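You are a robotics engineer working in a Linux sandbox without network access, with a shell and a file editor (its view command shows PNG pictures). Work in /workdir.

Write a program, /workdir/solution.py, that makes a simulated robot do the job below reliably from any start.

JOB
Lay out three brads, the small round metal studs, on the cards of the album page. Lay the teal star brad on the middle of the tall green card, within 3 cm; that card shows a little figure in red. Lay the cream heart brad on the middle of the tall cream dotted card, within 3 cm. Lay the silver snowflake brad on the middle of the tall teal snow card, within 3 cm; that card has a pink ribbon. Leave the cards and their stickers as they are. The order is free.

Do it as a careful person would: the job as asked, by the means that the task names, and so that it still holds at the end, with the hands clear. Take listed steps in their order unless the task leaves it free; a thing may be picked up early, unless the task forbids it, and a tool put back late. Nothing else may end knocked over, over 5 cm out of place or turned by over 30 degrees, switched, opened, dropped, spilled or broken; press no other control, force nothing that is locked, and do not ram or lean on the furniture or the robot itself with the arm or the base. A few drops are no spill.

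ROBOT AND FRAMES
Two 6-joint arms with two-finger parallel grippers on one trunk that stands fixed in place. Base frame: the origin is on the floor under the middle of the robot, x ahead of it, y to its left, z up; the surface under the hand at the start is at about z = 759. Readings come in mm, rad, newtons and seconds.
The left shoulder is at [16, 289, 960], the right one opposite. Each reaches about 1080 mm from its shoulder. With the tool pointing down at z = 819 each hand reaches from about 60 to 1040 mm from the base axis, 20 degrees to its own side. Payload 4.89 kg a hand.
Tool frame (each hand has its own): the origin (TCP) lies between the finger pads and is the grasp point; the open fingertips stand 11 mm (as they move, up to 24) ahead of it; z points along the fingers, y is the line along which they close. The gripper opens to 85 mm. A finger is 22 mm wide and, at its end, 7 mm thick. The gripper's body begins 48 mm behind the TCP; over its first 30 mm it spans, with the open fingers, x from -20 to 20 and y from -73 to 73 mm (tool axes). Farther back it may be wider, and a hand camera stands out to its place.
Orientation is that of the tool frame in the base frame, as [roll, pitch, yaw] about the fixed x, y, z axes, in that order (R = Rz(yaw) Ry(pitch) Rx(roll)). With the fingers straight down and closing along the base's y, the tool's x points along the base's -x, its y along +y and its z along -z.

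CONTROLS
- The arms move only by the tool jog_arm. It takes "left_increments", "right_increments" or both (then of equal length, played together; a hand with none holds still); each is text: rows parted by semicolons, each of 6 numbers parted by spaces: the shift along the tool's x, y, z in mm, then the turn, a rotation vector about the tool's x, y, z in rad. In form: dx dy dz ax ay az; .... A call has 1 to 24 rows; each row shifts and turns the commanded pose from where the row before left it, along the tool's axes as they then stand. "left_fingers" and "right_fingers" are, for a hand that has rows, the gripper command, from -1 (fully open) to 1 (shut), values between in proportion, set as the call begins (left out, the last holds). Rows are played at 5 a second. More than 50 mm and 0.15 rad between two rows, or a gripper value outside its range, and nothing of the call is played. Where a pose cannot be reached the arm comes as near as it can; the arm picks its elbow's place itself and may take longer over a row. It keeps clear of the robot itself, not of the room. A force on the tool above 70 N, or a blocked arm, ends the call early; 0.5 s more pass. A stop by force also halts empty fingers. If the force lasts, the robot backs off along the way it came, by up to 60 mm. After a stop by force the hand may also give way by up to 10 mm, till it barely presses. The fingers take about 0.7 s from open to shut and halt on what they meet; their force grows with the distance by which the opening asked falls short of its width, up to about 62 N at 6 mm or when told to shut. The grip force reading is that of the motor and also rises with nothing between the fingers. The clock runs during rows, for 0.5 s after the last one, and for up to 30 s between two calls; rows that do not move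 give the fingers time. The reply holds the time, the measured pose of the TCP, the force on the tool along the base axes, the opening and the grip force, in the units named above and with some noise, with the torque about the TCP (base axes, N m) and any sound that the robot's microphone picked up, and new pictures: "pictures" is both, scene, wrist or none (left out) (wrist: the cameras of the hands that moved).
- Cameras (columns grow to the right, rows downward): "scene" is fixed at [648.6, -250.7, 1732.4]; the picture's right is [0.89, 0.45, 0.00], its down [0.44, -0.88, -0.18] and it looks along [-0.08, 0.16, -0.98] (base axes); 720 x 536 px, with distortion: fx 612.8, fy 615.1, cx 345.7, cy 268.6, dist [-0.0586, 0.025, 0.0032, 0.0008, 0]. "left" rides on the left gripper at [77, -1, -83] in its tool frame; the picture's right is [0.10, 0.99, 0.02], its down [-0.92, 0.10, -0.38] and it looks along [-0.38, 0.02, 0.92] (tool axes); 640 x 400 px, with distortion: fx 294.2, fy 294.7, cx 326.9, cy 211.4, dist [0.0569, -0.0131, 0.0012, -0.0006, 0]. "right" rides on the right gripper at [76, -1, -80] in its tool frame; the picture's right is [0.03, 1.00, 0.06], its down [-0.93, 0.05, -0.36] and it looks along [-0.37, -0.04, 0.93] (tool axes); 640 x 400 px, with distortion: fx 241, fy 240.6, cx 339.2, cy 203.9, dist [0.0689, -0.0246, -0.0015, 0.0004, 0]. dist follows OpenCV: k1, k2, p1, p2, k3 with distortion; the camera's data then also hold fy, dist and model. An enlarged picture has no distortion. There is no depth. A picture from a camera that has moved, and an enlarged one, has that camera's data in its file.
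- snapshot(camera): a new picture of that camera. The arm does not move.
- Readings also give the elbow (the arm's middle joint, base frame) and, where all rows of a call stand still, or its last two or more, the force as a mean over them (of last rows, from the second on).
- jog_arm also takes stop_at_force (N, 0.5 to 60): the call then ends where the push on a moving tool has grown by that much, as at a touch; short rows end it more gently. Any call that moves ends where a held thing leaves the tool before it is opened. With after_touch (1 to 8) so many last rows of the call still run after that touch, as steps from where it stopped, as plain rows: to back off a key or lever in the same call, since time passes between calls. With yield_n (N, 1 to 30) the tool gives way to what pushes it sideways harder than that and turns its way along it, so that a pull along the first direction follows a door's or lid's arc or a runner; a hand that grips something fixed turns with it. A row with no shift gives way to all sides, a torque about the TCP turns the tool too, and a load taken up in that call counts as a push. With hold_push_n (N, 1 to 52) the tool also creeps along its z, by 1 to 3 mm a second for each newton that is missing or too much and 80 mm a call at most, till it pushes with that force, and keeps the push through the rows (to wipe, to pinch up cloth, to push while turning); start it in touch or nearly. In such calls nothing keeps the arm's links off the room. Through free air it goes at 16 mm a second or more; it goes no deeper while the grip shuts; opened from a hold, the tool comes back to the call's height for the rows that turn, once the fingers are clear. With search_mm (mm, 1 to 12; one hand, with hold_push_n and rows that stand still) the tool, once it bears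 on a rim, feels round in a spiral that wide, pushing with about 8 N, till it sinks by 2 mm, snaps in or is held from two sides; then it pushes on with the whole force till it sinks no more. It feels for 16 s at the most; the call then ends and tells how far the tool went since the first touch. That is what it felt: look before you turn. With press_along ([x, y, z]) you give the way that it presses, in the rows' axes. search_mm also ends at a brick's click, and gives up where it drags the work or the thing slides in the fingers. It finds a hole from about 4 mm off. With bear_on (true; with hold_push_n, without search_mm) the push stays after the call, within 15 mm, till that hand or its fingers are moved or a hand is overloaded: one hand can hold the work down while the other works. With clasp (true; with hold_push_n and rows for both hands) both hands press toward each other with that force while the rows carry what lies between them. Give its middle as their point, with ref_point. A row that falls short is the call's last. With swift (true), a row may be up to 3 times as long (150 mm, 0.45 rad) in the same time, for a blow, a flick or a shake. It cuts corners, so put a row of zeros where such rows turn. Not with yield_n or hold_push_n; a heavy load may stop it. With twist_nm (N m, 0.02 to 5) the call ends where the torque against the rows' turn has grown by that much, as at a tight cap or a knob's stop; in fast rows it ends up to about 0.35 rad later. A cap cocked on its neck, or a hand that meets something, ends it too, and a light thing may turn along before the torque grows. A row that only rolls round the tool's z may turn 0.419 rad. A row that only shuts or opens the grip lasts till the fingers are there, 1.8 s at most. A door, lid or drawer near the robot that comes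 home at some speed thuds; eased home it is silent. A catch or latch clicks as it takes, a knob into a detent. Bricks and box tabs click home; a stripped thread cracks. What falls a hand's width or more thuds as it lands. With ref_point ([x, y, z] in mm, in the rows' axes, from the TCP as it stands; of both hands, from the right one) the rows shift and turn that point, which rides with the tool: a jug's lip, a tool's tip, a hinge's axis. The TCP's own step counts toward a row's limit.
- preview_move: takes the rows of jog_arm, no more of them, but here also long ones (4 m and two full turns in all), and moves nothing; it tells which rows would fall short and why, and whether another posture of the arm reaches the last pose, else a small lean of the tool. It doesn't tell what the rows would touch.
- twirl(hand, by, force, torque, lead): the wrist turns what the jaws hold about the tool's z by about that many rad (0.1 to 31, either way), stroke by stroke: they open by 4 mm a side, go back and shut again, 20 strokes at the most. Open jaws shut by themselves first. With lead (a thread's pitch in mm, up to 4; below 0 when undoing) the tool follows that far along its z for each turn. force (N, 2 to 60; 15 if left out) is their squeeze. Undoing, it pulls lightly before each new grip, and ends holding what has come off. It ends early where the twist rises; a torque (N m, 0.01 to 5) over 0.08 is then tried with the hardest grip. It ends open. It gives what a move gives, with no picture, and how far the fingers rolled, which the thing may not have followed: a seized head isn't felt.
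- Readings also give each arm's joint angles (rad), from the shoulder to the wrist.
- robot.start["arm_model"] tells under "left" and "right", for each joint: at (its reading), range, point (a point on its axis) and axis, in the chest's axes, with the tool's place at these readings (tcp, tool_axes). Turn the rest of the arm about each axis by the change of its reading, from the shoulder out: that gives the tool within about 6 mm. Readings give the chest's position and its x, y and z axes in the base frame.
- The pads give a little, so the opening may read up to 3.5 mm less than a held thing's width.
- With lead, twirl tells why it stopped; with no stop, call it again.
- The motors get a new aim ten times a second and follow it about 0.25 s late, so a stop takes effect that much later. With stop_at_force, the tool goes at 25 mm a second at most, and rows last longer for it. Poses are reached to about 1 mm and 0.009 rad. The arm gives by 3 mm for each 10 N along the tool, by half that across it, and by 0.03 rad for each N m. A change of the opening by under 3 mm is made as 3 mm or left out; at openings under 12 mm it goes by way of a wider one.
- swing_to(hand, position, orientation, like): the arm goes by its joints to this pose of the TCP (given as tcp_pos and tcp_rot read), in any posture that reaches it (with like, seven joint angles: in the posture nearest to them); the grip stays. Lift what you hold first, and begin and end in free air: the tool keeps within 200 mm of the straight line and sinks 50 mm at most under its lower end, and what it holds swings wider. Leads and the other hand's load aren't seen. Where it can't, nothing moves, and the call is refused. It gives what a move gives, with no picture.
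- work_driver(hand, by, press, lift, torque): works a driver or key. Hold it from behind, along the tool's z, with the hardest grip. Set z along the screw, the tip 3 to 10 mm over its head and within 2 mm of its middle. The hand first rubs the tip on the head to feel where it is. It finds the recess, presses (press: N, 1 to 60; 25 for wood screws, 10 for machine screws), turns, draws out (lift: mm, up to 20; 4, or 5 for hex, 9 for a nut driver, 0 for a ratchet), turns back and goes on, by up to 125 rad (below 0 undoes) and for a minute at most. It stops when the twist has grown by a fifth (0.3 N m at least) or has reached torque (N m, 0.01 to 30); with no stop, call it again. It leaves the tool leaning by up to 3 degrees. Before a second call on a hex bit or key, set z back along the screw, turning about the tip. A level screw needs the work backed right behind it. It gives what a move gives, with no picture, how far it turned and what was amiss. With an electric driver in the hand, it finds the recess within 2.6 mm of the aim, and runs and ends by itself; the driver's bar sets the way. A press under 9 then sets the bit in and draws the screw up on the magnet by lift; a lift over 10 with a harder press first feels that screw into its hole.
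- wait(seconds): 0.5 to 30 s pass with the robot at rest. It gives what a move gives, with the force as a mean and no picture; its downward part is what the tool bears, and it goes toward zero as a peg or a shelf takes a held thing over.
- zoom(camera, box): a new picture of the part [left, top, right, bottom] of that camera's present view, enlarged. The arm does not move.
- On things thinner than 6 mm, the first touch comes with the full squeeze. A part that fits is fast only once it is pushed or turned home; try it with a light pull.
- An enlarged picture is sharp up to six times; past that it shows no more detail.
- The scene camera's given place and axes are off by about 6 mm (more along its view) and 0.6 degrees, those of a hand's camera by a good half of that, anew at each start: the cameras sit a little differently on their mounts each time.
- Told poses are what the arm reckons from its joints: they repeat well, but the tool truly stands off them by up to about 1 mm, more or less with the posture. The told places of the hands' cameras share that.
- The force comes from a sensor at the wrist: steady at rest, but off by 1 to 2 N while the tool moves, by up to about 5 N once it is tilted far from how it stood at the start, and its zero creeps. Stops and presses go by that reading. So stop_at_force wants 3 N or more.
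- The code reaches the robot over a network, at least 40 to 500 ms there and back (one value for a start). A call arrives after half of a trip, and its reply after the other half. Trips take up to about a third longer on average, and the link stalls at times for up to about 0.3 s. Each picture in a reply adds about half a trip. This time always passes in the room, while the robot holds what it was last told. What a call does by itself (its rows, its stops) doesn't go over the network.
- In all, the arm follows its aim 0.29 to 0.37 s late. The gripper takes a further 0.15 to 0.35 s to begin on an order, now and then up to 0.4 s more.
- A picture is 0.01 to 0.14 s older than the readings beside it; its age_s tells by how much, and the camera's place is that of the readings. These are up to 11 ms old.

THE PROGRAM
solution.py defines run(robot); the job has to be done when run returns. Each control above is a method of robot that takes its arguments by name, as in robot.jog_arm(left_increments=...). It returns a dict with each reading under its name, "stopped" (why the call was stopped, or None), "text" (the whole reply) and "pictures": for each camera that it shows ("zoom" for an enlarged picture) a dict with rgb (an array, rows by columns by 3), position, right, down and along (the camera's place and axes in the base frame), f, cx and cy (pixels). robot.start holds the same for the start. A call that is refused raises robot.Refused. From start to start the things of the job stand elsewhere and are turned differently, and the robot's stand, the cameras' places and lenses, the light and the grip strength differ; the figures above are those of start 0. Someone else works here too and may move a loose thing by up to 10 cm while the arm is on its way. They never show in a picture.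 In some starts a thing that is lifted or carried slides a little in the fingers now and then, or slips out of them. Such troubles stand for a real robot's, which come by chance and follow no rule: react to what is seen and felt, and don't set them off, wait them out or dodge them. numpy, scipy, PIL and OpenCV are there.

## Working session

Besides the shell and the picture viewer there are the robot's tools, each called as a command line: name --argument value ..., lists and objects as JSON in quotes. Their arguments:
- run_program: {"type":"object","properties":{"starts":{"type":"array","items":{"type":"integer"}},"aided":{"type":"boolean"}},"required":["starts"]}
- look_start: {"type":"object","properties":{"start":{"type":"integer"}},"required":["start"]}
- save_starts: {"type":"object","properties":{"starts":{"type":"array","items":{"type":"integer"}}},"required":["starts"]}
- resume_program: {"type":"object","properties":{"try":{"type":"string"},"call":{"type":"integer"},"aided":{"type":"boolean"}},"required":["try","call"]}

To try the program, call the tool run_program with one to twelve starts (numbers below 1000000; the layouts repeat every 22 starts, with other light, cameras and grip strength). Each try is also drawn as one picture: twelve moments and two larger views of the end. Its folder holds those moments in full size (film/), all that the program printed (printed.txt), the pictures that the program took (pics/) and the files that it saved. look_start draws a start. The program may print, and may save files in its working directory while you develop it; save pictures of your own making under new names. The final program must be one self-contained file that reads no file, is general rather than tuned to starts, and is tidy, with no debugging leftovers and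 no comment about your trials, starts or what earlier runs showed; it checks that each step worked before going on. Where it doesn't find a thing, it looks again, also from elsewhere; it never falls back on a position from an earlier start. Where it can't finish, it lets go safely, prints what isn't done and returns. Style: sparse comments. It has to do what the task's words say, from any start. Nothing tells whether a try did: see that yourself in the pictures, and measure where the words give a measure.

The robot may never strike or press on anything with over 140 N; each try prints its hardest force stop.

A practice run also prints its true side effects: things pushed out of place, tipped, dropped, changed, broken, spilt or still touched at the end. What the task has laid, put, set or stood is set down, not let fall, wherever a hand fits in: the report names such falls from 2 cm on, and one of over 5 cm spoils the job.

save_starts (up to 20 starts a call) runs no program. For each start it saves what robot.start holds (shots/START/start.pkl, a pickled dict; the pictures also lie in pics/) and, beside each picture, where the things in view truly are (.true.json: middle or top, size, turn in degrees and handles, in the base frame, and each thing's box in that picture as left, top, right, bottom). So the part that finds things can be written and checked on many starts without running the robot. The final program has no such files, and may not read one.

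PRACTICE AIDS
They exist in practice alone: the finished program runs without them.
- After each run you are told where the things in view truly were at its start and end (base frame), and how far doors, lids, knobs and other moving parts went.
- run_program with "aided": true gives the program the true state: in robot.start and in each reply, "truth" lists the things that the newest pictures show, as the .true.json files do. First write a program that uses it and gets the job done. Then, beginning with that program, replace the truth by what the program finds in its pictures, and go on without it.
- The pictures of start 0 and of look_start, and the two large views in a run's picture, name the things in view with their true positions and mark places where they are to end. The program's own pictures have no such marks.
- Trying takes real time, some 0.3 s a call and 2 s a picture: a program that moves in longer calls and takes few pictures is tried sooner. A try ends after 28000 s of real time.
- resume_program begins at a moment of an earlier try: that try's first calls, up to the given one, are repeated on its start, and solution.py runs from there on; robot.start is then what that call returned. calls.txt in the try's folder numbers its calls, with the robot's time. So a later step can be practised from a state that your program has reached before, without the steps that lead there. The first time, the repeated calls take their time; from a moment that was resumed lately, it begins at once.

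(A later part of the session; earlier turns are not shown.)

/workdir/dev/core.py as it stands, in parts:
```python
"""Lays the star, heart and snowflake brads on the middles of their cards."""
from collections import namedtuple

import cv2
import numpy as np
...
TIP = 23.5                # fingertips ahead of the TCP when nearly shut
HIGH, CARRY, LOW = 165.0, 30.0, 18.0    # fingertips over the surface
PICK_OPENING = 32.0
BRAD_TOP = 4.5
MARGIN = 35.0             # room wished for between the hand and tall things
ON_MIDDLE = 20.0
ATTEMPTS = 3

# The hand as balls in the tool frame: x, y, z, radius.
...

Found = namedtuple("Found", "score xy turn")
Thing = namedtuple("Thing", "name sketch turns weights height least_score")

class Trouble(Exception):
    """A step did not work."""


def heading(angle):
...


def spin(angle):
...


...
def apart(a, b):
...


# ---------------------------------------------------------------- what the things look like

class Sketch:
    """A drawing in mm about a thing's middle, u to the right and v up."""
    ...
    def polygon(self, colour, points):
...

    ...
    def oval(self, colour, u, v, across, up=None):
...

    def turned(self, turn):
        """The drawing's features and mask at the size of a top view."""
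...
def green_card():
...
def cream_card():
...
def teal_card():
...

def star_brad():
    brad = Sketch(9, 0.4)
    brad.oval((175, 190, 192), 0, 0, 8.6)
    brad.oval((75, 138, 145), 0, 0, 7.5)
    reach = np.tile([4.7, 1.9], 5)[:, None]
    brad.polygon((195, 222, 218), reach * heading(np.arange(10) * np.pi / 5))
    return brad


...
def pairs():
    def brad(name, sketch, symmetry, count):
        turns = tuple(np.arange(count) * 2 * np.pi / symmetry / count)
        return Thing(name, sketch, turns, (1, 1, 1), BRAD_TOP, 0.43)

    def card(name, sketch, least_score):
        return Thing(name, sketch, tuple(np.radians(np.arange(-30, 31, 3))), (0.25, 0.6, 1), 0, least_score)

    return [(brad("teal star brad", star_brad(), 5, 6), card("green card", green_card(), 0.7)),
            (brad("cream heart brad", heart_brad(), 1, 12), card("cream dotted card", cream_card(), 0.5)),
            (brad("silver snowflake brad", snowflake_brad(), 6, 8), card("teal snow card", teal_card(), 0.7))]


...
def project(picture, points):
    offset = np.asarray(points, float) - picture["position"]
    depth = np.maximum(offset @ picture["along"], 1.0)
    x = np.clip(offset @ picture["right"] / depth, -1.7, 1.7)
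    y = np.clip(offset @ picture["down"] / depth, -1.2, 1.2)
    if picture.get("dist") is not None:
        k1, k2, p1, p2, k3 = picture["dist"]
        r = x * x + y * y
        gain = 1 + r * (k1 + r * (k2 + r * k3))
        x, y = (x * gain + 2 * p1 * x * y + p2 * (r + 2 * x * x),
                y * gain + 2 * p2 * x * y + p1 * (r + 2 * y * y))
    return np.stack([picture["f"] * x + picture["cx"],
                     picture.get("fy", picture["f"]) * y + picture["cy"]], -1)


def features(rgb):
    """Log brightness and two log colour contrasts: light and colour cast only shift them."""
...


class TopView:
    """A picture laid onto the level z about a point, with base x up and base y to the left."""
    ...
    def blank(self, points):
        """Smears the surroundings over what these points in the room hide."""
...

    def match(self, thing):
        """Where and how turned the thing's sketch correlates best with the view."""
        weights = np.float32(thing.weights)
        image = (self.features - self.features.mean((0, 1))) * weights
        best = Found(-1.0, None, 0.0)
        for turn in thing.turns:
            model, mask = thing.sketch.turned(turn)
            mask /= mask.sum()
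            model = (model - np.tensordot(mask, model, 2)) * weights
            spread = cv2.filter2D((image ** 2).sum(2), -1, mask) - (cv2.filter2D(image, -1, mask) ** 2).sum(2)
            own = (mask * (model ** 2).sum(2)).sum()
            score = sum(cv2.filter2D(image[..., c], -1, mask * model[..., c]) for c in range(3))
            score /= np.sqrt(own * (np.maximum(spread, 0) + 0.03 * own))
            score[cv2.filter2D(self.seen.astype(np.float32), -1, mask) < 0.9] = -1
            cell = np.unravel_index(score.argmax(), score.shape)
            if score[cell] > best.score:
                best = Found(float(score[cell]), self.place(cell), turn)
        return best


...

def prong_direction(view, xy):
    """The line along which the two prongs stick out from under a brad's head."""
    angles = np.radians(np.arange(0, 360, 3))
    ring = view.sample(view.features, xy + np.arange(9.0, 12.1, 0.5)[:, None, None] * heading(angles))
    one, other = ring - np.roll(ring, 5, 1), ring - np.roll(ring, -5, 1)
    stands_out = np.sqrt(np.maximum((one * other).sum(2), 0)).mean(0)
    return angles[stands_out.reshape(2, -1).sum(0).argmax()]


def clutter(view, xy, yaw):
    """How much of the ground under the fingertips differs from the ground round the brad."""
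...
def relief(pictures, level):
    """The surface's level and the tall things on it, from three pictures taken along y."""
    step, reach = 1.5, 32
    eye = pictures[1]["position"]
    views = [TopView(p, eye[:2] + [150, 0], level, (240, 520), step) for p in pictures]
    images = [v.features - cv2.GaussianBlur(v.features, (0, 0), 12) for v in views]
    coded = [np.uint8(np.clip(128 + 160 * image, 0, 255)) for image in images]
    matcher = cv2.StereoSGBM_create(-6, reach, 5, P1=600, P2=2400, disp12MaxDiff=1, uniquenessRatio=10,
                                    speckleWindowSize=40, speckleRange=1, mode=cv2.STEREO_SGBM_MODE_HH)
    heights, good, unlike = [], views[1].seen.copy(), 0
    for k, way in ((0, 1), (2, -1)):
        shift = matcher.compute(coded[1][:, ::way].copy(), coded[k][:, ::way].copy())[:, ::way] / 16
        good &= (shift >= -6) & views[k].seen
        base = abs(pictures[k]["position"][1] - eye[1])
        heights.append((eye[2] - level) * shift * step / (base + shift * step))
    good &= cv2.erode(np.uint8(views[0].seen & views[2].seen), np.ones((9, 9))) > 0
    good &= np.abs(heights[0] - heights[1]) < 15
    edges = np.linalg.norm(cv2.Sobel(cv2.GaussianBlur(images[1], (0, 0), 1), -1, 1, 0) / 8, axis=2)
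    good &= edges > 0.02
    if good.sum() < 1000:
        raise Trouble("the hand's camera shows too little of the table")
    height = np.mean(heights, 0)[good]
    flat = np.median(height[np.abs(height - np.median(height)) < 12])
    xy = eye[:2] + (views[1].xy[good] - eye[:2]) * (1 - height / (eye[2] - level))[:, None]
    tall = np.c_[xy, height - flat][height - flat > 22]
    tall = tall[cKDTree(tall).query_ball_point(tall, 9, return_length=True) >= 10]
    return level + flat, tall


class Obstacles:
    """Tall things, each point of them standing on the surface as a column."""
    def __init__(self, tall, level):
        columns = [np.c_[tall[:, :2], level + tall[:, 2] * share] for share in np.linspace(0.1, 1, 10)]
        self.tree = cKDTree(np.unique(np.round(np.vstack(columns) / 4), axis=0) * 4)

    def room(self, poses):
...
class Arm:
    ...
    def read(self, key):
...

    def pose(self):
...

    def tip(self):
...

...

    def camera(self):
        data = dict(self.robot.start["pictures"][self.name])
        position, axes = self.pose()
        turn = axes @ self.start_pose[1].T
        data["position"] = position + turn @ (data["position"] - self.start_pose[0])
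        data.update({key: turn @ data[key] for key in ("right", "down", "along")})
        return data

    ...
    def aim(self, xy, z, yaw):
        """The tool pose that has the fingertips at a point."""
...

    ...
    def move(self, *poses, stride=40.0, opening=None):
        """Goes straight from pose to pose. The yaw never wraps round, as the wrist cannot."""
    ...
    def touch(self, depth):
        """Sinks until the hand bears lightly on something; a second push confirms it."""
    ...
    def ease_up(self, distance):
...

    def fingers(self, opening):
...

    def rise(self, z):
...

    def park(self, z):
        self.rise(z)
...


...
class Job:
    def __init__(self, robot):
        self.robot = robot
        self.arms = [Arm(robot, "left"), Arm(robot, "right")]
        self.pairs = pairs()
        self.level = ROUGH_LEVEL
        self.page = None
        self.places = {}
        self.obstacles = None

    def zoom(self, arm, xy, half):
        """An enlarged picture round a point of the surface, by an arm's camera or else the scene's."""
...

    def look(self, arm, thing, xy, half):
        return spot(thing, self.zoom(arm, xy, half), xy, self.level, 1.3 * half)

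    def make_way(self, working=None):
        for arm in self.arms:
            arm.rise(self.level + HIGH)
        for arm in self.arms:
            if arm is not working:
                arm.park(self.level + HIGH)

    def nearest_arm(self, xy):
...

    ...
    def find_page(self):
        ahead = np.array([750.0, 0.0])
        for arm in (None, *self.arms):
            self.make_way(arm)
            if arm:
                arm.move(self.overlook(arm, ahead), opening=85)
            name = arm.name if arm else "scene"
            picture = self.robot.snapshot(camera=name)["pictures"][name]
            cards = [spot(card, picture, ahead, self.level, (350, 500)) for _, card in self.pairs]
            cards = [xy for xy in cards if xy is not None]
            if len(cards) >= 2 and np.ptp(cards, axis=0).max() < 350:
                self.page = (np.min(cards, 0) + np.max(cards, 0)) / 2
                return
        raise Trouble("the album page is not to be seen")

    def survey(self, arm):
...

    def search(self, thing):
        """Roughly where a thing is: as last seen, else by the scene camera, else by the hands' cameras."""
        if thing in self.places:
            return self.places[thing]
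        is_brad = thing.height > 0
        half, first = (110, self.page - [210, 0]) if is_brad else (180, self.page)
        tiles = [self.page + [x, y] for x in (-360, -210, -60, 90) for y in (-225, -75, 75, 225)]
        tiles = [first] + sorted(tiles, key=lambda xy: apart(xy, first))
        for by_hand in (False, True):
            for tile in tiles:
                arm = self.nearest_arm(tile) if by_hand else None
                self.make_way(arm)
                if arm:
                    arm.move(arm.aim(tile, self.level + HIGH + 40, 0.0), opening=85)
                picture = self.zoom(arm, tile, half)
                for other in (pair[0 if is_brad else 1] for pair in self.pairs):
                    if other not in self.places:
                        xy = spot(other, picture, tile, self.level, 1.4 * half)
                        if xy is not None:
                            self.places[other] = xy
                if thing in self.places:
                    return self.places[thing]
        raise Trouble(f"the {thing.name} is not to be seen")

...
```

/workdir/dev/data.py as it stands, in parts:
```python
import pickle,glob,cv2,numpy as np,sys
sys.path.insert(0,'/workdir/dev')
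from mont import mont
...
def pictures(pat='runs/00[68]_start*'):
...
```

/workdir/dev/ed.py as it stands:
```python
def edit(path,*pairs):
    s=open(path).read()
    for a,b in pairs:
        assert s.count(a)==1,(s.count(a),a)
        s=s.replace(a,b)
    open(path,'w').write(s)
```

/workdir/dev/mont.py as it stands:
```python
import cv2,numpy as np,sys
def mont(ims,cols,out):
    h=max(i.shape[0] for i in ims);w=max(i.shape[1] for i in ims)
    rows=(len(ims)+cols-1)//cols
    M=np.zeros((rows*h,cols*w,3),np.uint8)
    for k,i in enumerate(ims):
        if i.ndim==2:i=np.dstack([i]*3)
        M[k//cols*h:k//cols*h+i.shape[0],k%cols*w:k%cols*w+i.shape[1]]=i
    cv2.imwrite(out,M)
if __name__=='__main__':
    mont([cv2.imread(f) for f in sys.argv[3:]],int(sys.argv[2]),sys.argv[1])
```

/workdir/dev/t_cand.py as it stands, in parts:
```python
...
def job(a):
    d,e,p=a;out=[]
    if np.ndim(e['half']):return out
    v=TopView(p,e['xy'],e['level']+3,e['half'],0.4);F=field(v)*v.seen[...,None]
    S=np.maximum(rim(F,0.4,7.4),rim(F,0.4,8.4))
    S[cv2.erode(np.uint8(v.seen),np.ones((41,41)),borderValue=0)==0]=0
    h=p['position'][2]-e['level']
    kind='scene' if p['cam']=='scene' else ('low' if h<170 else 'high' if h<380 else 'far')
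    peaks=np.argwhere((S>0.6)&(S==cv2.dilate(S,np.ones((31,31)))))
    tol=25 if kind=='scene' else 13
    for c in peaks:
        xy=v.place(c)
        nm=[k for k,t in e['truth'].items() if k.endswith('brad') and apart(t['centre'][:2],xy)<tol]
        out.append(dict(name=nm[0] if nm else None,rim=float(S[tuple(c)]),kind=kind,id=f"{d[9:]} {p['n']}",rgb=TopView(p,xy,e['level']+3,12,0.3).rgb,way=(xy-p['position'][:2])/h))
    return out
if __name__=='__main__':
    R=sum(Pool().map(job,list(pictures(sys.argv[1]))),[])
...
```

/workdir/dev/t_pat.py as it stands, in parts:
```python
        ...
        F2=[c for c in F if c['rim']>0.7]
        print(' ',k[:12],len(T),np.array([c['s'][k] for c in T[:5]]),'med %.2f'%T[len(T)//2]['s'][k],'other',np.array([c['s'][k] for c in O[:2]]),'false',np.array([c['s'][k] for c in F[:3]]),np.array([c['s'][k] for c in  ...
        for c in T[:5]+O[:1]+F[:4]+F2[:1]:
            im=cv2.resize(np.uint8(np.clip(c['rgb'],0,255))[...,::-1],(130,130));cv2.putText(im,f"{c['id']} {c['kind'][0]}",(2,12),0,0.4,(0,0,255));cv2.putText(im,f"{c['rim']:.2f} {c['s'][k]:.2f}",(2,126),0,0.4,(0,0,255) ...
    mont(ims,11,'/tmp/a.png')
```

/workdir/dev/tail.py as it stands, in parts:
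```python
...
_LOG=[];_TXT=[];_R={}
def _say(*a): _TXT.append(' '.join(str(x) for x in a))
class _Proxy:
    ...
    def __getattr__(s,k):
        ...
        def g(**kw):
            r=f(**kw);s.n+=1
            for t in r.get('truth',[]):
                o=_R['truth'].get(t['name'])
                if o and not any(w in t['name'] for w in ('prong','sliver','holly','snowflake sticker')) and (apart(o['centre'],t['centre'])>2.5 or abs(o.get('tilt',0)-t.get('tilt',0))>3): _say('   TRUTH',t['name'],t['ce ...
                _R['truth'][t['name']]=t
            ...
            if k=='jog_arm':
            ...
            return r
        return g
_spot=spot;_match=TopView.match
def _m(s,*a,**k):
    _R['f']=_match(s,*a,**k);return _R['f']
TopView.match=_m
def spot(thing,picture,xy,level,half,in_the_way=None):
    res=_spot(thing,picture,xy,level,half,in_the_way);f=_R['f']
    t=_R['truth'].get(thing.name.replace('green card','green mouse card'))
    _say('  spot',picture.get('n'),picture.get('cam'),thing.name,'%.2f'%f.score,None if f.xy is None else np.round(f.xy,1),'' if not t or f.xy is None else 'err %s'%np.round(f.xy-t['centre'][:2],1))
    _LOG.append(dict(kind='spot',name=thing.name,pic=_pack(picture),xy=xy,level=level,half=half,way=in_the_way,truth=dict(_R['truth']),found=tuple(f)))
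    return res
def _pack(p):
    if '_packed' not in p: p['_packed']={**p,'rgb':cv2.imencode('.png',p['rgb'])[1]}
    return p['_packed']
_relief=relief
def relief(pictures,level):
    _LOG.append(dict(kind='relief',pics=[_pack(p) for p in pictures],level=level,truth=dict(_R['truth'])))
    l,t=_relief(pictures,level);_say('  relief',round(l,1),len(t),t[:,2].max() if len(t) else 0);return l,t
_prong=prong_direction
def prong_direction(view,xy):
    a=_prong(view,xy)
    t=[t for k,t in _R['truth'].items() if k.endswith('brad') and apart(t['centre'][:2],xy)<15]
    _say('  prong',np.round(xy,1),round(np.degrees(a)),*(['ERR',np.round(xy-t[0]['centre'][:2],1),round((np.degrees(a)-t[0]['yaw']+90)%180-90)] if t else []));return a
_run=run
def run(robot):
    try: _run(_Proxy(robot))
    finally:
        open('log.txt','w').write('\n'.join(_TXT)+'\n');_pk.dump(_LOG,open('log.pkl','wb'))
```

```bash
cd /workdir/dev && cp core.py core_v1.py && cat > /tmp/e.py <<'E'
import sys;sys.path.insert(0,'/workdir/dev')
from ed import edit
P='/workdir/dev/core.py'
s=open(P).read()
def between(a,b): 
    s=open(P).read();i=s.index(a);return s[i:s.index(b,i)] if b else s[i:]
edit(P,
('HIGH, CARRY, LOW = 165.0, 30.0, 18.0 ','HIGH, CARRY, LOW = 165.0, 25.0, 18.0 '),
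('BRAD_TOP = 4.5\n','RIM_HEIGHT, RIM_RADII = 3.0, (7.4, 8.4)\n'),
('ON_MIDDLE = 20.0\nATTEMPTS = 3\n','ON_MIDDLE = 23.0\nROUNDS, ATTEMPTS = 4, 3\n'),
('from collections import namedtuple\n\n',''),
(between('Found = namedtuple','\n\nclass Trouble'),''),
(between('def star_brad','# ------'),'''def emblem(ground):
    face = Sketch(12, EMBLEM_STEP)
    face.oval(ground, 0, 0, 12)
    return face


def star():
    face = emblem((75, 138, 145))
    face.polygon((195, 222, 218), np.tile([4.7, 1.9], 5)[:, None] * heading(np.arange(10) * np.pi / 5))
    return face


def heart():
    face = emblem((190, 192, 172))
    t = np.linspace(0, 2 * np.pi, 60)
    up = 13 * np.cos(t) - 5 * np.cos(2 * t) - 2 * np.cos(3 * t) - np.cos(4 * t)
    face.polygon((185, 68, 90), 0.21 * np.c_[16 * np.sin(t) ** 3, up + 1])
    return face


def snowflake():
    face = emblem((175, 184, 187))
    half = np.array([(0, 0.35), (2.8, 0.35), (4.2, 1.4), (4.7, 0.7), (5.5, 0.8), (5.9, 0.2)])
    for k in range(6):
        face.polygon((208, 226, 223), np.r_[half, half[::-1] * [1, -1]] @ spin(k * np.pi / 3)[:2, :2])
    return face


'''),
(between('    def match(self, thing)','def prong_direction'),'''    def match(self, sketch, turns):
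        """How well at best, and where, a sketch correlates with the view."""
        weights = np.float32([0.25, 0.6, 1])
        image = (self.features - self.features.mean((0, 1))) * weights
        best = np.full(self.seen.shape, -1.0)
        for turn in turns:
            model, mask = sketch.turned(turn)
            mask /= mask.sum()
            model = (model - np.tensordot(mask, model, 2)) * weights
            spread = cv2.filter2D((image ** 2).sum(2), -1, mask) - (cv2.filter2D(image, -1, mask) ** 2).sum(2)
            own = (mask * (model ** 2).sum(2)).sum()
            score = sum(cv2.filter2D(image[..., c], -1, mask * model[..., c]) for c in range(3))
            score /= np.sqrt(own * (np.maximum(spread, 0) + 0.03 * own))
            score[cv2.filter2D(np.float32(self.seen), -1, mask) < 0.9] = -1
            best = np.maximum(best, score)
        return best.max(), self.place(np.unravel_index(best.argmax(), best.shape))

    def roundness(self, radii):
        """How well edges of any contrast run along a circle round each cell, up to 1."""
        smooth = cv2.GaussianBlur(self.features, (0, 0), 0.7)
        slope = (cv2.Sobel(smooth, -1, 1, 0) + 1j * cv2.Sobel(smooth, -1, 0, 1)) / (8 * self.step)
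        parts = [part(slope ** 2).sum(2) for part in (np.real, np.imag, np.abs)]
        cosine, sine, strength = (cv2.GaussianBlur(part, (0, 0), 1) for part in parts)
        cosine, sine = cosine / (strength + 0.04 ** 2), sine / (strength + 0.04 ** 2)
        count = int((max(radii) + 2) / self.step)
        y, x = np.mgrid[-count:count + 1, -count:count + 1] * self.step
        angle, scores = 2 * np.arctan2(y, x), []
        for radius in radii:
            ring = np.exp(-2 * (np.hypot(x, y) - radius) ** 2)
            ring /= ring.sum()
            scores.append(cv2.filter2D(cosine, -1, ring * np.cos(angle)) + cv2.filter2D(sine, -1, ring * np.sin(angle)))
        return np.max(scores, 0) * cv2.erode(np.uint8(self.seen), np.ones(x.shape), borderValue=0)


def local_contrast(image):
    """Fine light and dark patterns, evened out so that glare and shade count for little."""
    detail = cv2.GaussianBlur(image[..., 0], (0, 0), 0.7) - cv2.GaussianBlur(image[..., 0], (0, 0), 4.7)
    return detail / np.sqrt(cv2.GaussianBlur(detail ** 2, (0, 0), 3.3) + 0.01 ** 2)


def middle_part(image, count):
    part = slice(len(image) // 2 - count, len(image) // 2 + count + 1)
    return image[part, part].copy()


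class Card:
    def __init__(self, name, sketch, least_score):
        self.name, self.sketch, self.least_score = name, sketch, least_score

    def spot(self, picture, xy, level, half, in_the_way=None):
        view = TopView(picture, xy, level, half, self.sketch.step)
        if in_the_way is not None:
            view.blank(in_the_way)
        score, place = view.match(self.sketch, np.radians(np.arange(-30, 31, 3)))
        return place if score >= self.least_score else None


class Brad:
    FACE = np.float32(np.hypot(*np.mgrid[-18:19, -18:19]) <= 18.3)

    def __init__(self, name, sketch, symmetry, card, shiny=False):
        self.name, self.card, self.shiny = name, card, shiny
        turns = np.linspace(0, 2 * np.pi / symmetry, max(10, 20 // symmetry), endpoint=False)
        self.faces = [middle_part(local_contrast(sketch.turned(turn)[0]), 18) for turn in turns]

    def likeness(self, picture, xy, level):
        view = TopView(picture, xy, level + RIM_HEIGHT, 12, EMBLEM_STEP)
        image = middle_part(local_contrast(view.features), 26)
        return max(np.nanmax(cv2.matchTemplate(image, face, cv2.TM_CCOEFF_NORMED, mask=self.FACE))
                   for face in self.faces)


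def spot_brads(brads, picture, xy, level, half, expected=None):
    """Finds brads by their rims and tells them apart by their emblems.

    Glare can burn an emblem out, above all a shiny one: a crisp rim at xy then passes for the expected brad.
    """
    view = TopView(picture, xy, level + RIM_HEIGHT, half, 0.4)
    roundness = view.roundness(RIM_RADII)
    rims = (roundness > 0.7) & (roundness == cv2.dilate(roundness, np.ones((31, 31))))
    sightings = []
    for place, crispness in zip(view.xy[rims], roundness[rims]):
        scores = [brad.likeness(picture, place, level) for brad in brads]
        if max(scores) > 0.58:
            sightings.append((max(scores), brads[np.argmax(scores)], place))
        elif expected and crispness > 0.8 and apart(place, xy) < (40 if expected.shiny else 12):
            sightings.append((crispness - 1, expected, place))
    return {brad: place for _, brad, place in sorted(sightings, key=lambda sighting: sighting[0])}


'''),
('RIM_RADII = 3.0, (7.4, 8.4)\n','RIM_RADII = 3.0, (7.4, 8.4)\nEMBLEM_STEP = 0.3\nMOST_YAW = 2.2\n'),
('heights, good, unlike = [], views[1].seen.copy(), 0','heights, good = [], views[1].seen.copy()'),
('        self.pairs = pairs()\n','''        self.brads = [
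            Brad("teal star brad", star(), 5, Card("green card", green_card(), 0.7)),
            Brad("cream heart brad", heart(), 1, Card("cream dotted card", cream_card(), 0.5)),
            Brad("silver snowflake brad", snowflake(), 6, Card("teal snow card", teal_card(), 0.7), shiny=True)]
'''),
(between('    def look(self','    def make_way'),''),
('[spot(card, picture, ahead, self.level, (350, 500)) for _, card in self.pairs]','[brad.card.spot(picture, ahead, self.level, (350, 500)) for brad in self.brads]'),
(between('    def search(self',None),'''    def hover(self, arm, xy, yaw=0.0):
        self.make_way(arm)
        arm.move(arm.aim(xy, self.level + HIGH + 30, yaw), opening=85)

    def scan(self, tiles, half):
        """Pictures of these places: by the scene camera, then by the hands' cameras from two sides."""
        self.make_way()
        for tile in tiles:
            yield self.zoom(None, tile, half), tile
        for yaw in (0.0, np.pi / 2):
            for tile in tiles:
                arm = self.nearest_arm(tile)
                self.hover(arm, tile, yaw * arm.side)
                yield self.zoom(arm, tile, half), tile

    def search_card(self, card):
        for picture, tile in self.scan(self.page + [(0, 0), (90, 110), (90, -110), (-90, 110), (-90, -110)], 180):
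            xy = card.spot(picture, tile, self.level, 250)
            if xy is not None:
                self.places[card] = xy
                return
        raise Trouble(f"the {card.name} is not to be seen")

    def search_brad(self, brad):
        tiles = self.page + [(x, y) for x in (-210, -60, -360, 90) for y in (0, -150, 150, -300, 300)]
        for picture, tile in self.scan(tiles, 115):
            self.places = {**spot_brads(self.brads, picture, tile, self.level, 160), **self.places}
            if brad in self.places:
                return
        raise Trouble(f"the {brad.name} is not to be seen")

    def confirm(self, arm, thing, *halves):
        """Finds a thing again round where it was last seen, or forgets that place."""
        last = self.places.pop(thing)
        for half in halves:
            picture = self.zoom(arm, last, half)
            if isinstance(thing, Brad):
                xy = spot_brads(self.brads, picture, last, self.level, 1.2 * half, thing).get(thing)
            else:
                brads = [np.r_[self.places[brad], self.level] for brad in self.brads if brad in self.places]
                xy = thing.spot(picture, last, self.level, 1.2 * half, np.vstack([self.obstacles.points, *brads]))
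            if xy is not None:
                self.places[thing] = xy
                return xy, picture
        raise Trouble(f"the {thing.name} is not where it was")

    def measure(self, arm, brad):
        """Looks at a brad from two opposite sides, so that the error of the camera's mount cancels."""
        for _ in range(3):
            over, looks = self.places[brad], []
            for yaw in np.copysign(np.pi / 2, arm.yaw()) * np.array([1, -1]):
                arm.move(arm.aim(over, self.level + HIGH, yaw), opening=PICK_OPENING)
                xy, picture = self.confirm(arm, brad, 50, 125)
                if apart(xy, over) > 30:
                    break
                looks.append((xy, TopView(picture, xy, self.level + RIM_HEIGHT, 40, 0.3)))
            else:
                (one, first), (other, view) = looks
                if apart(one, other) < 32:
                    self.places[brad] = middle = (one + other) / 2
                    view.features = (first.features + view.features) / 2
                    view.corner, view.xy = view.corner + middle - other, view.xy + middle - other
                    return middle, spin(-yaw)[:2, :2] @ (other - middle), view
        raise Trouble(f"the {brad.name} does not lie still")

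    def best_yaw(self, arm, xy, drawback=lambda yaw: 0):
        """For reaching down: the hand clear of tall things and, where it must lean, both fingertips equally low."""
        lean, direction = arm.lean(xy, self.level)

        def room(yaw):
            return self.obstacles.room([arm.aim(xy, self.level + up, yaw) for up in (0, 20, 40, 70, 100, 130)])

        def cost(yaw):
            uneven = lean * np.sin(yaw - direction) ** 2
            return 12 * (1 - room(yaw) / MARGIN) ** 2 + 10 * uneven + 0.1 * abs(yaw) + drawback(yaw)

        yaw = min(np.linspace(-MOST_YAW, MOST_YAW, 51), key=cost)
        if room(yaw) < 3:
            raise Trouble("the hand has no room to reach down")
        return yaw

    def pick(self, arm, brad):
        """Grips a brad with its prongs along the pads, lifts it a little and tells the height of the ground."""
        xy, camera_error, view = self.measure(arm, brad)
        prongs = prong_direction(view, xy)
        yaw = self.best_yaw(arm, xy, lambda a: 10 * clutter(view, xy, a) + 2 * np.arcsin(np.sin(a - prongs)) ** 2)
        arm.move(arm.aim(xy, self.level + HIGH, yaw),
                 *[arm.aim(xy, self.level + height, yaw) for height in np.linspace(HIGH, LOW, 6)])
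        seen, _ = self.confirm(arm, brad, 30, 120)
        if apart(seen - spin(yaw)[:2, :2] @ camera_error, xy) > 8:
            raise Trouble(f"the {brad.name} has moved")
        arm.touch(LOW + 15)
        arm.ease_up(1.6)
        arm.fingers(0)
        if not arm.holds_brad():
            raise Trouble(f"the fingers missed the {brad.name}")
        ground = arm.tip()[2]
        arm.move(arm.aim(xy, ground + CARRY, yaw), stride=10)
        if not arm.holds_brad():
            raise Trouble(f"the {brad.name} slipped")
        return ground

    def route(self, arm, xy, z, yaw):
        """A level arc round the tall things, else a way over them."""
        start, goal = np.r_[arm.tip()[:2], arm.yaw()], np.r_[xy, yaw]
        length = max(apart(start[:2], xy), 1)
        aside = spin(np.pi / 2)[:2, :2] @ (xy - start[:2]) / length

        def arc(bulge, turn):
            t = np.linspace(0, np.pi, int((length + abs(bulge)) / 20) + 3)[1:, None]
            way = start + (goal - start) * (1 - np.cos(t)) / 2 + np.sin(t) * np.r_[bulge * aside, turn]
            poses = [arm.aim(point[:2], z, np.clip(point[2], -MOST_YAW, MOST_YAW)) for point in way]
            lean = max(np.arccos(-axes[2, 2].clip(-1, 1)) for _, axes in poses)
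            return abs(bulge) + 40 * abs(turn) + 500 * lean - 20 * self.obstacles.room(poses), poses

        arcs = [arc(bulge, turn) for bulge in range(-200, 201, 20) for turn in (0, -0.7, 0.7, -1.4, 1.4)]
        _, poses = min(arcs, key=lambda option: option[0])
        if self.obstacles.room(poses) >= min(15, self.obstacles.room([arm.pose(), poses[-1]]) - 2):
            return poses
        return [arm.aim(point[:2], self.level + HIGH, point[2]) for point in (start, start, goal, goal)] + poses[-1:]

    def set_down(self, arm):
        if arm.tip()[2] > self.level + LOW + 5:
            arm.move(arm.aim(arm.tip()[:2], self.level + LOW, arm.yaw()), stride=12)
        arm.touch(LOW + 20)
        arm.ease_up(0.8)
        arm.fingers(max(PICK_OPENING - 2, arm.read("opening") + 8))

    def lies_well(self, arm, brad):
        middle, _ = self.confirm(arm, brad.card, 110, 190)
        xy, _ = self.confirm(arm, brad, 50, 125)
        return apart(xy, middle) < ON_MIDDLE

    def lay(self, arm, brad):
        self.make_way(arm)
        self.survey(arm)
        goal, _ = self.confirm(arm, brad.card, 120, 220)
        yaw = self.best_yaw(arm, goal)
        ground = self.pick(arm, brad)
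        try:
            arm.move(*self.route(arm, goal, ground + CARRY, yaw))
            if not arm.holds_brad():
                raise Trouble(f"the {brad.name} slipped")
            self.set_down(arm)
        finally:
            self.places[brad] = arm.tip()[:2]
        arm.rise(self.level + HIGH + 30)
        if not self.lies_well(arm, brad):
            raise Trouble(f"the {brad.name} lies off the middle of its card")

    def locate(self, brad):
        """Roughly finds a brad and its card, and tells the arm that reaches both most uprightly."""
        if self.page is None:
            self.find_page()
        if brad.card not in self.places:
            self.search_card(brad.card)
        if brad not in self.places:
            self.search_brad(brad)
        start, goal = self.places[brad], self.places[brad.card]
        return min(self.arms, key=lambda arm: 4 * arm.lean(start, self.level + HIGH)[0]
                   + arm.lean(goal, self.level)[0] + apart(arm.base[:2], goal) / 1000)

    def settle(self, brad):
        """Tells whether a brad is found lying in its place; if it is not, lays it there."""
        for _ in range(ATTEMPTS):
            try:
                arm = self.locate(brad)
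                if apart(self.places[brad], self.places[brad.card]) < 60:
                    self.hover(arm, self.places[brad.card])
                    if self.lies_well(arm, brad):
                        self.done.add(brad)
                        return True
                self.done.discard(brad)
                self.lay(arm, brad)
                self.done.add(brad)
                break
            except (Trouble, self.robot.Refused) as trouble:
                print(f"{brad.name}: {trouble}")
                self.done.discard(brad)
                self.clear_hands()
        return False

    def do(self):
        """Goes over the brads until all are found in place in one round."""
        for _ in range(ROUNDS):
            if all([self.settle(brad) for brad in self.brads]):
                break
        self.clear_hands(park=True)

    def clear_hands(self, park=False):
        """Sets down whatever is held, opens and rises clear."""
        for arm in self.arms:
            try:
                if arm.read("grasp_force") > 10 and arm.read("opening") > 2:
                    self.set_down(arm)
                arm.rise(self.level + HIGH)
                if park:
                    arm.park(self.level + HIGH)
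            except (Trouble, self.robot.Refused) as trouble:
                print(f"{arm.name} hand: {trouble}")


def run(robot):
    job = Job(robot)
    job.do()
    for brad in job.brads:
        if brad in job.done:
            print(f"The {brad.name} lies on the middle of the {brad.card.name}.")
        else:
            print(f"Not done: the {brad.name} was not seen lying on the middle of the {brad.card.name}.")
'''),
('        self.obstacles = None\n','        self.obstacles = Obstacles(np.zeros((0, 3)), self.level)\n        self.done = set()\n'),
('        self.tree = cKDTree(np.unique(np.round(np.vstack(columns) / 4), axis=0) * 4)\n','        self.points = np.unique(np.round(np.vstack(columns) / 4), axis=0) * 4\n        self.tree = cKDTree(self.points)\n'),
('    def camera(self):','''    def holds_brad(self):
        return 12 < self.read("opening") < 22 and self.read("grasp_force") > 10

    def camera(self):'''),
)
E
python /tmp/e.py && sed -n 1,32p core.py && cat > t_new.py <<'E'
from data import *
import core
from core import *
from multiprocessing import Pool
cv2.setNumThreads(1)
B=[Brad("teal star brad",star(),5,None),Brad("cream heart brad",heart(),1,None),Brad("silver snowflake brad",snowflake(),6,None)]
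def job(a):
    d,e,p=a;out=[]
    if np.ndim(e['half']):return out
    v=TopView(p,e['xy'],e['level']+3,e['half'],0.4);S=v.roundness(RIM_RADII)
    h=p['position'][2]-e['level']
    kind='scene' if p['cam']=='scene' else ('low' if h<170 else 'high' if h<380 else 'far')
    m=(S>0.66)&(S==cv2.dilate(S,np.ones((31,31))))
    for xy,r in zip(v.xy[m],S[m]):
        nm=[k for k,t in e['truth'].items() if k in [b.name for b in B] and apart(t['centre'][:2],xy)<(25 if kind=='scene' else 13)]
        out.append(dict(name=nm[0] if nm else None,rim=float(r),kind=kind,id=f"{d[9:]} {p['n']}",rgb=TopView(p,xy,e['level']+3,12,0.3).rgb,s={b.name:b.likeness(p,xy,e['level']) for b in B}))
    return out
if __name__=='__main__':
    R=sum(Pool().map(job,list(pictures(sys.argv[1]))),[])
    np.set_printoptions(precision=2,suppress=True,linewidth=160);ims=[]
    for k in [b.name for b in B]:
        T=sorted([c for c in R if c['name']==k and c['kind']!='far'],key=lambda c:c['s'][k])
        O=sorted([c for c in R if c['name'] and c['name']!=k],key=lambda c:-c['s'][k])
        F=sorted([c for c in R if not c['name']],key=lambda c:-c['s'][k])
        F2=[c for c in F if c['rim']>0.7]
        print(' ',k[:12],len(T),np.array([c['s'][k] for c in T[:7]]),'med %.2f'%T[len(T)//2]['s'][k],'other',np.array([c['s'][k] for c in O[:2]]),'false',np.array([c['s'][k] for c in F[:3]]),np.array([c['s'][k] for c in F2[:3]]),'rim',np.sort([c['rim'] for c in T])[:3])
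        for c in T[:5]+O[:1]+F[:3]+F2[:2]:
            im=cv2.resize(np.uint8(np.clip(c['rgb'],0,255))[...,::-1],(130,130));cv2.putText(im,f"{c['id']} {c['kind'][0]}",(2,12),0,0.4,(0,0,255));cv2.putText(im,f"{c['rim']:.2f} {c['s'][k]:.2f}",(2,126),0,0.4,(0,0,255));ims.append(im)
    mont(ims,11,'/tmp/a.png')
E
time python t_new.py 'runs/00[68]_start*'; python -c "
from core import *
o=Obstacles(np.zeros((0,3)),759);print(o.room([(np.zeros(3),np.eye(3))]),o.points.shape)"
```

```text
"""Lays the star, heart and snowflake brads on the middles of their cards."""
import cv2
import numpy as np
from scipy.spatial import cKDTree
from scipy.spatial.transform import Rotation

DOWN = np.diag([-1.0, 1.0, -1.0])
ROUGH_LEVEL = 759.0
TIP = 23.5                # fingertips ahead of the TCP when nearly shut
HIGH, CARRY, LOW = 165.0, 25.0, 18.0    # fingertips over the surface
PICK_OPENING = 32.0
RIM_HEIGHT, RIM_RADII = 3.0, (7.4, 8.4)
EMBLEM_STEP = 0.3
MOST_YAW = 2.2
MARGIN = 35.0             # room wished for between the hand and tall things
ON_MIDDLE = 23.0
ROUNDS, ATTEMPTS = 4, 3

# The hand as balls in the tool frame: x, y, z, radius.
HAND = np.array([(0, 0, 0, 24), (0, 0, -120, 42), (0, 0, -170, 42), (82, 0, -100, 22), (-44, 0, -104, 30)]
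                + [(0, side * y, z, r) for side in (-1, 1)
                   for y, z, r in ((18, 10, 14), (32, -34, 22), (42, -56, 22), (50, -74, 22))], float)



class Trouble(Exception):
    """A step did not work."""


def heading(angle):
    return np.stack([np.cos(angle), np.sin(angle)], -1)

  teal star br 74 [0.71 0.74 0.74 0.74 0.74 0.75 0.75] med 0.89 other [0.54 0.44] false [0.53 0.51 0.5 ] [0.48 0.46 0.45] rim [0.77 0.78 0.8 ]
  cream heart  81 [0.73 0.77 0.78 0.78 0.78 0.79 0.82] med 0.93 other [0.49 0.48] false [0.56 0.51 0.5 ] [0.38 0.38 0.37] rim [0.73 0.82 0.82]
  silver snowf 74 [0.22 0.28 0.36 0.4  0.51 0.52 0.56] med 0.86 other [0.43 0.43] false [0.55 0.55 0.54] [0.37 0.37 0.19] rim [0.79 0.8  0.82]
35.0 (0, 3)
real	0m24.353s
user	0m42.127s
sys	0m2.035s
```

```bash
cd /workdir/dev && cat > /tmp/e.py <<'E'
import sys;sys.path.insert(0,'/workdir/dev')
from ed import edit
P='/workdir/dev/core.py'
def between(a,b,P=P): 
    s=open(P).read();i=s.index(a);return s[i:s.index(b,i)] if b else s[i:]
edit(P,('float)\n\n\n\nclass','float)\n\n\nclass'),
(between('        self.faces = [','def spot_brads'),'''        faces = [middle_part(local_contrast(sketch.turned(turn)[0]), 18) for turn in turns]
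        faces = [(face - np.average(face, weights=self.FACE)) * self.FACE for face in faces]
        self.faces = [face / np.linalg.norm(face) for face in faces]

    def likeness(self, picture, xy, level):
        """The best correlation of the emblem with what lies within 2 mm of a point."""
        view = TopView(picture, xy, level + RIM_HEIGHT, 12, EMBLEM_STEP)
        image = middle_part(local_contrast(view.features), 26)
        total, squares = (cv2.matchTemplate(image ** power, self.FACE, cv2.TM_CCORR) for power in (1, 2))
        spread = np.sqrt(np.maximum(squares - total ** 2 / self.FACE.sum(), 1))
        return max((cv2.matchTemplate(image, face, cv2.TM_CCORR) / spread).max() for face in self.faces)


'''))
T='/workdir/dev/tail.py'
edit(T,(between('_spot=spot','def _pack',T),'''_match=TopView.match
def _m(s,*a,**k):
    _R['f']=_match(s,*a,**k);return _R['f']
TopView.match=_m
def _err(name,xy):
    t=_R['truth'].get(name.replace('green card','green mouse card'))
    return '' if not t or xy is None else 'err %s'%np.round(xy-t['centre'][:2],1)
_cspot=Card.spot
def _cs(thing,picture,xy,level,half,in_the_way=None):
    res=_cspot(thing,picture,xy,level,half,in_the_way);f=_R['f']
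    _say('  card',picture.get('n'),picture.get('cam'),thing.name,'%.2f'%f[0],np.round(f[1],1),_err(thing.name,f[1]))
    _LOG.append(dict(kind='spot',name=thing.name,pic=_pack(picture),xy=xy,level=level,half=half,way=in_the_way,truth=dict(_R['truth']),found=tuple(f)))
    return res
Card.spot=_cs
_sb=spot_brads
def spot_brads(brads,picture,xy,level,half,expected=None):
    res=_sb(brads,picture,xy,level,half,expected)
    _say('  brads',picture.get('n'),picture.get('cam'),expected and expected.name,*['| %s %.2f %s %s'%(b.name.split()[1],b.likeness(picture,p,level),np.round(p,1),_err(b.name,p)) for b,p in res.items()])
    _LOG.append(dict(kind='spot',name='brad',pic=_pack(picture),xy=xy,level=level,half=half,truth=dict(_R['truth'])))
    return res
_by=Job.best_yaw
def _b(s,arm,xy,*a):
    y=_by(s,arm,xy,*a);_say('  yaw %.2f room %.0f lean %.2f'%(y,s.obstacles.room([arm.aim(xy,s.level+u,y) for u in (0,20,40,70,100,130)]),arm.lean(xy,s.level)[0]));return y
Job.best_yaw=_b
_ro=Job.route
def _r(s,arm,xy,z,yaw):
    P=_ro(s,arm,xy,z,yaw);_say('  route n %d room %.0f top %.0f mid %s'%(len(P),s.obstacles.room(P),max(p[0][2] for p in P)-TIP-s.level,P[len(P)//2][0].round()));_LOG.append(dict(kind='route',poses=P,points=s.obstacles.points,truth=dict(_R['truth'])));return P
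Job.route=_r
'''),("for w in ('prong','sliver','holly','snowflake sticker')","for w in ('prong','sliver','holly','sticker')"))
E
python /tmp/e.py && cat core.py tail.py > ../solution.py && python -m pyflakes core.py; python t_new.py 'runs/008_start1*'
```

```text
  teal star br 23 [0.71 0.75 0.75 0.76 0.78 0.78 0.8 ] med 0.89 other [0.44 0.39] false [0.35] [] rim [0.77 0.78 0.8 ]
  cream heart  32 [0.73 0.77 0.78 0.79 0.88 0.89 0.89] med 0.93 other [0.49 0.48] false [0.46] [] rim [0.73 0.82 0.82]
  silver snowf 20 [0.22 0.28 0.36 0.4  0.51 0.52 0.56] med 0.78 other [0.4  0.37] false [0.28] [] rim [0.88 0.89 0.89]
python3.13: No module named pyflakes
```

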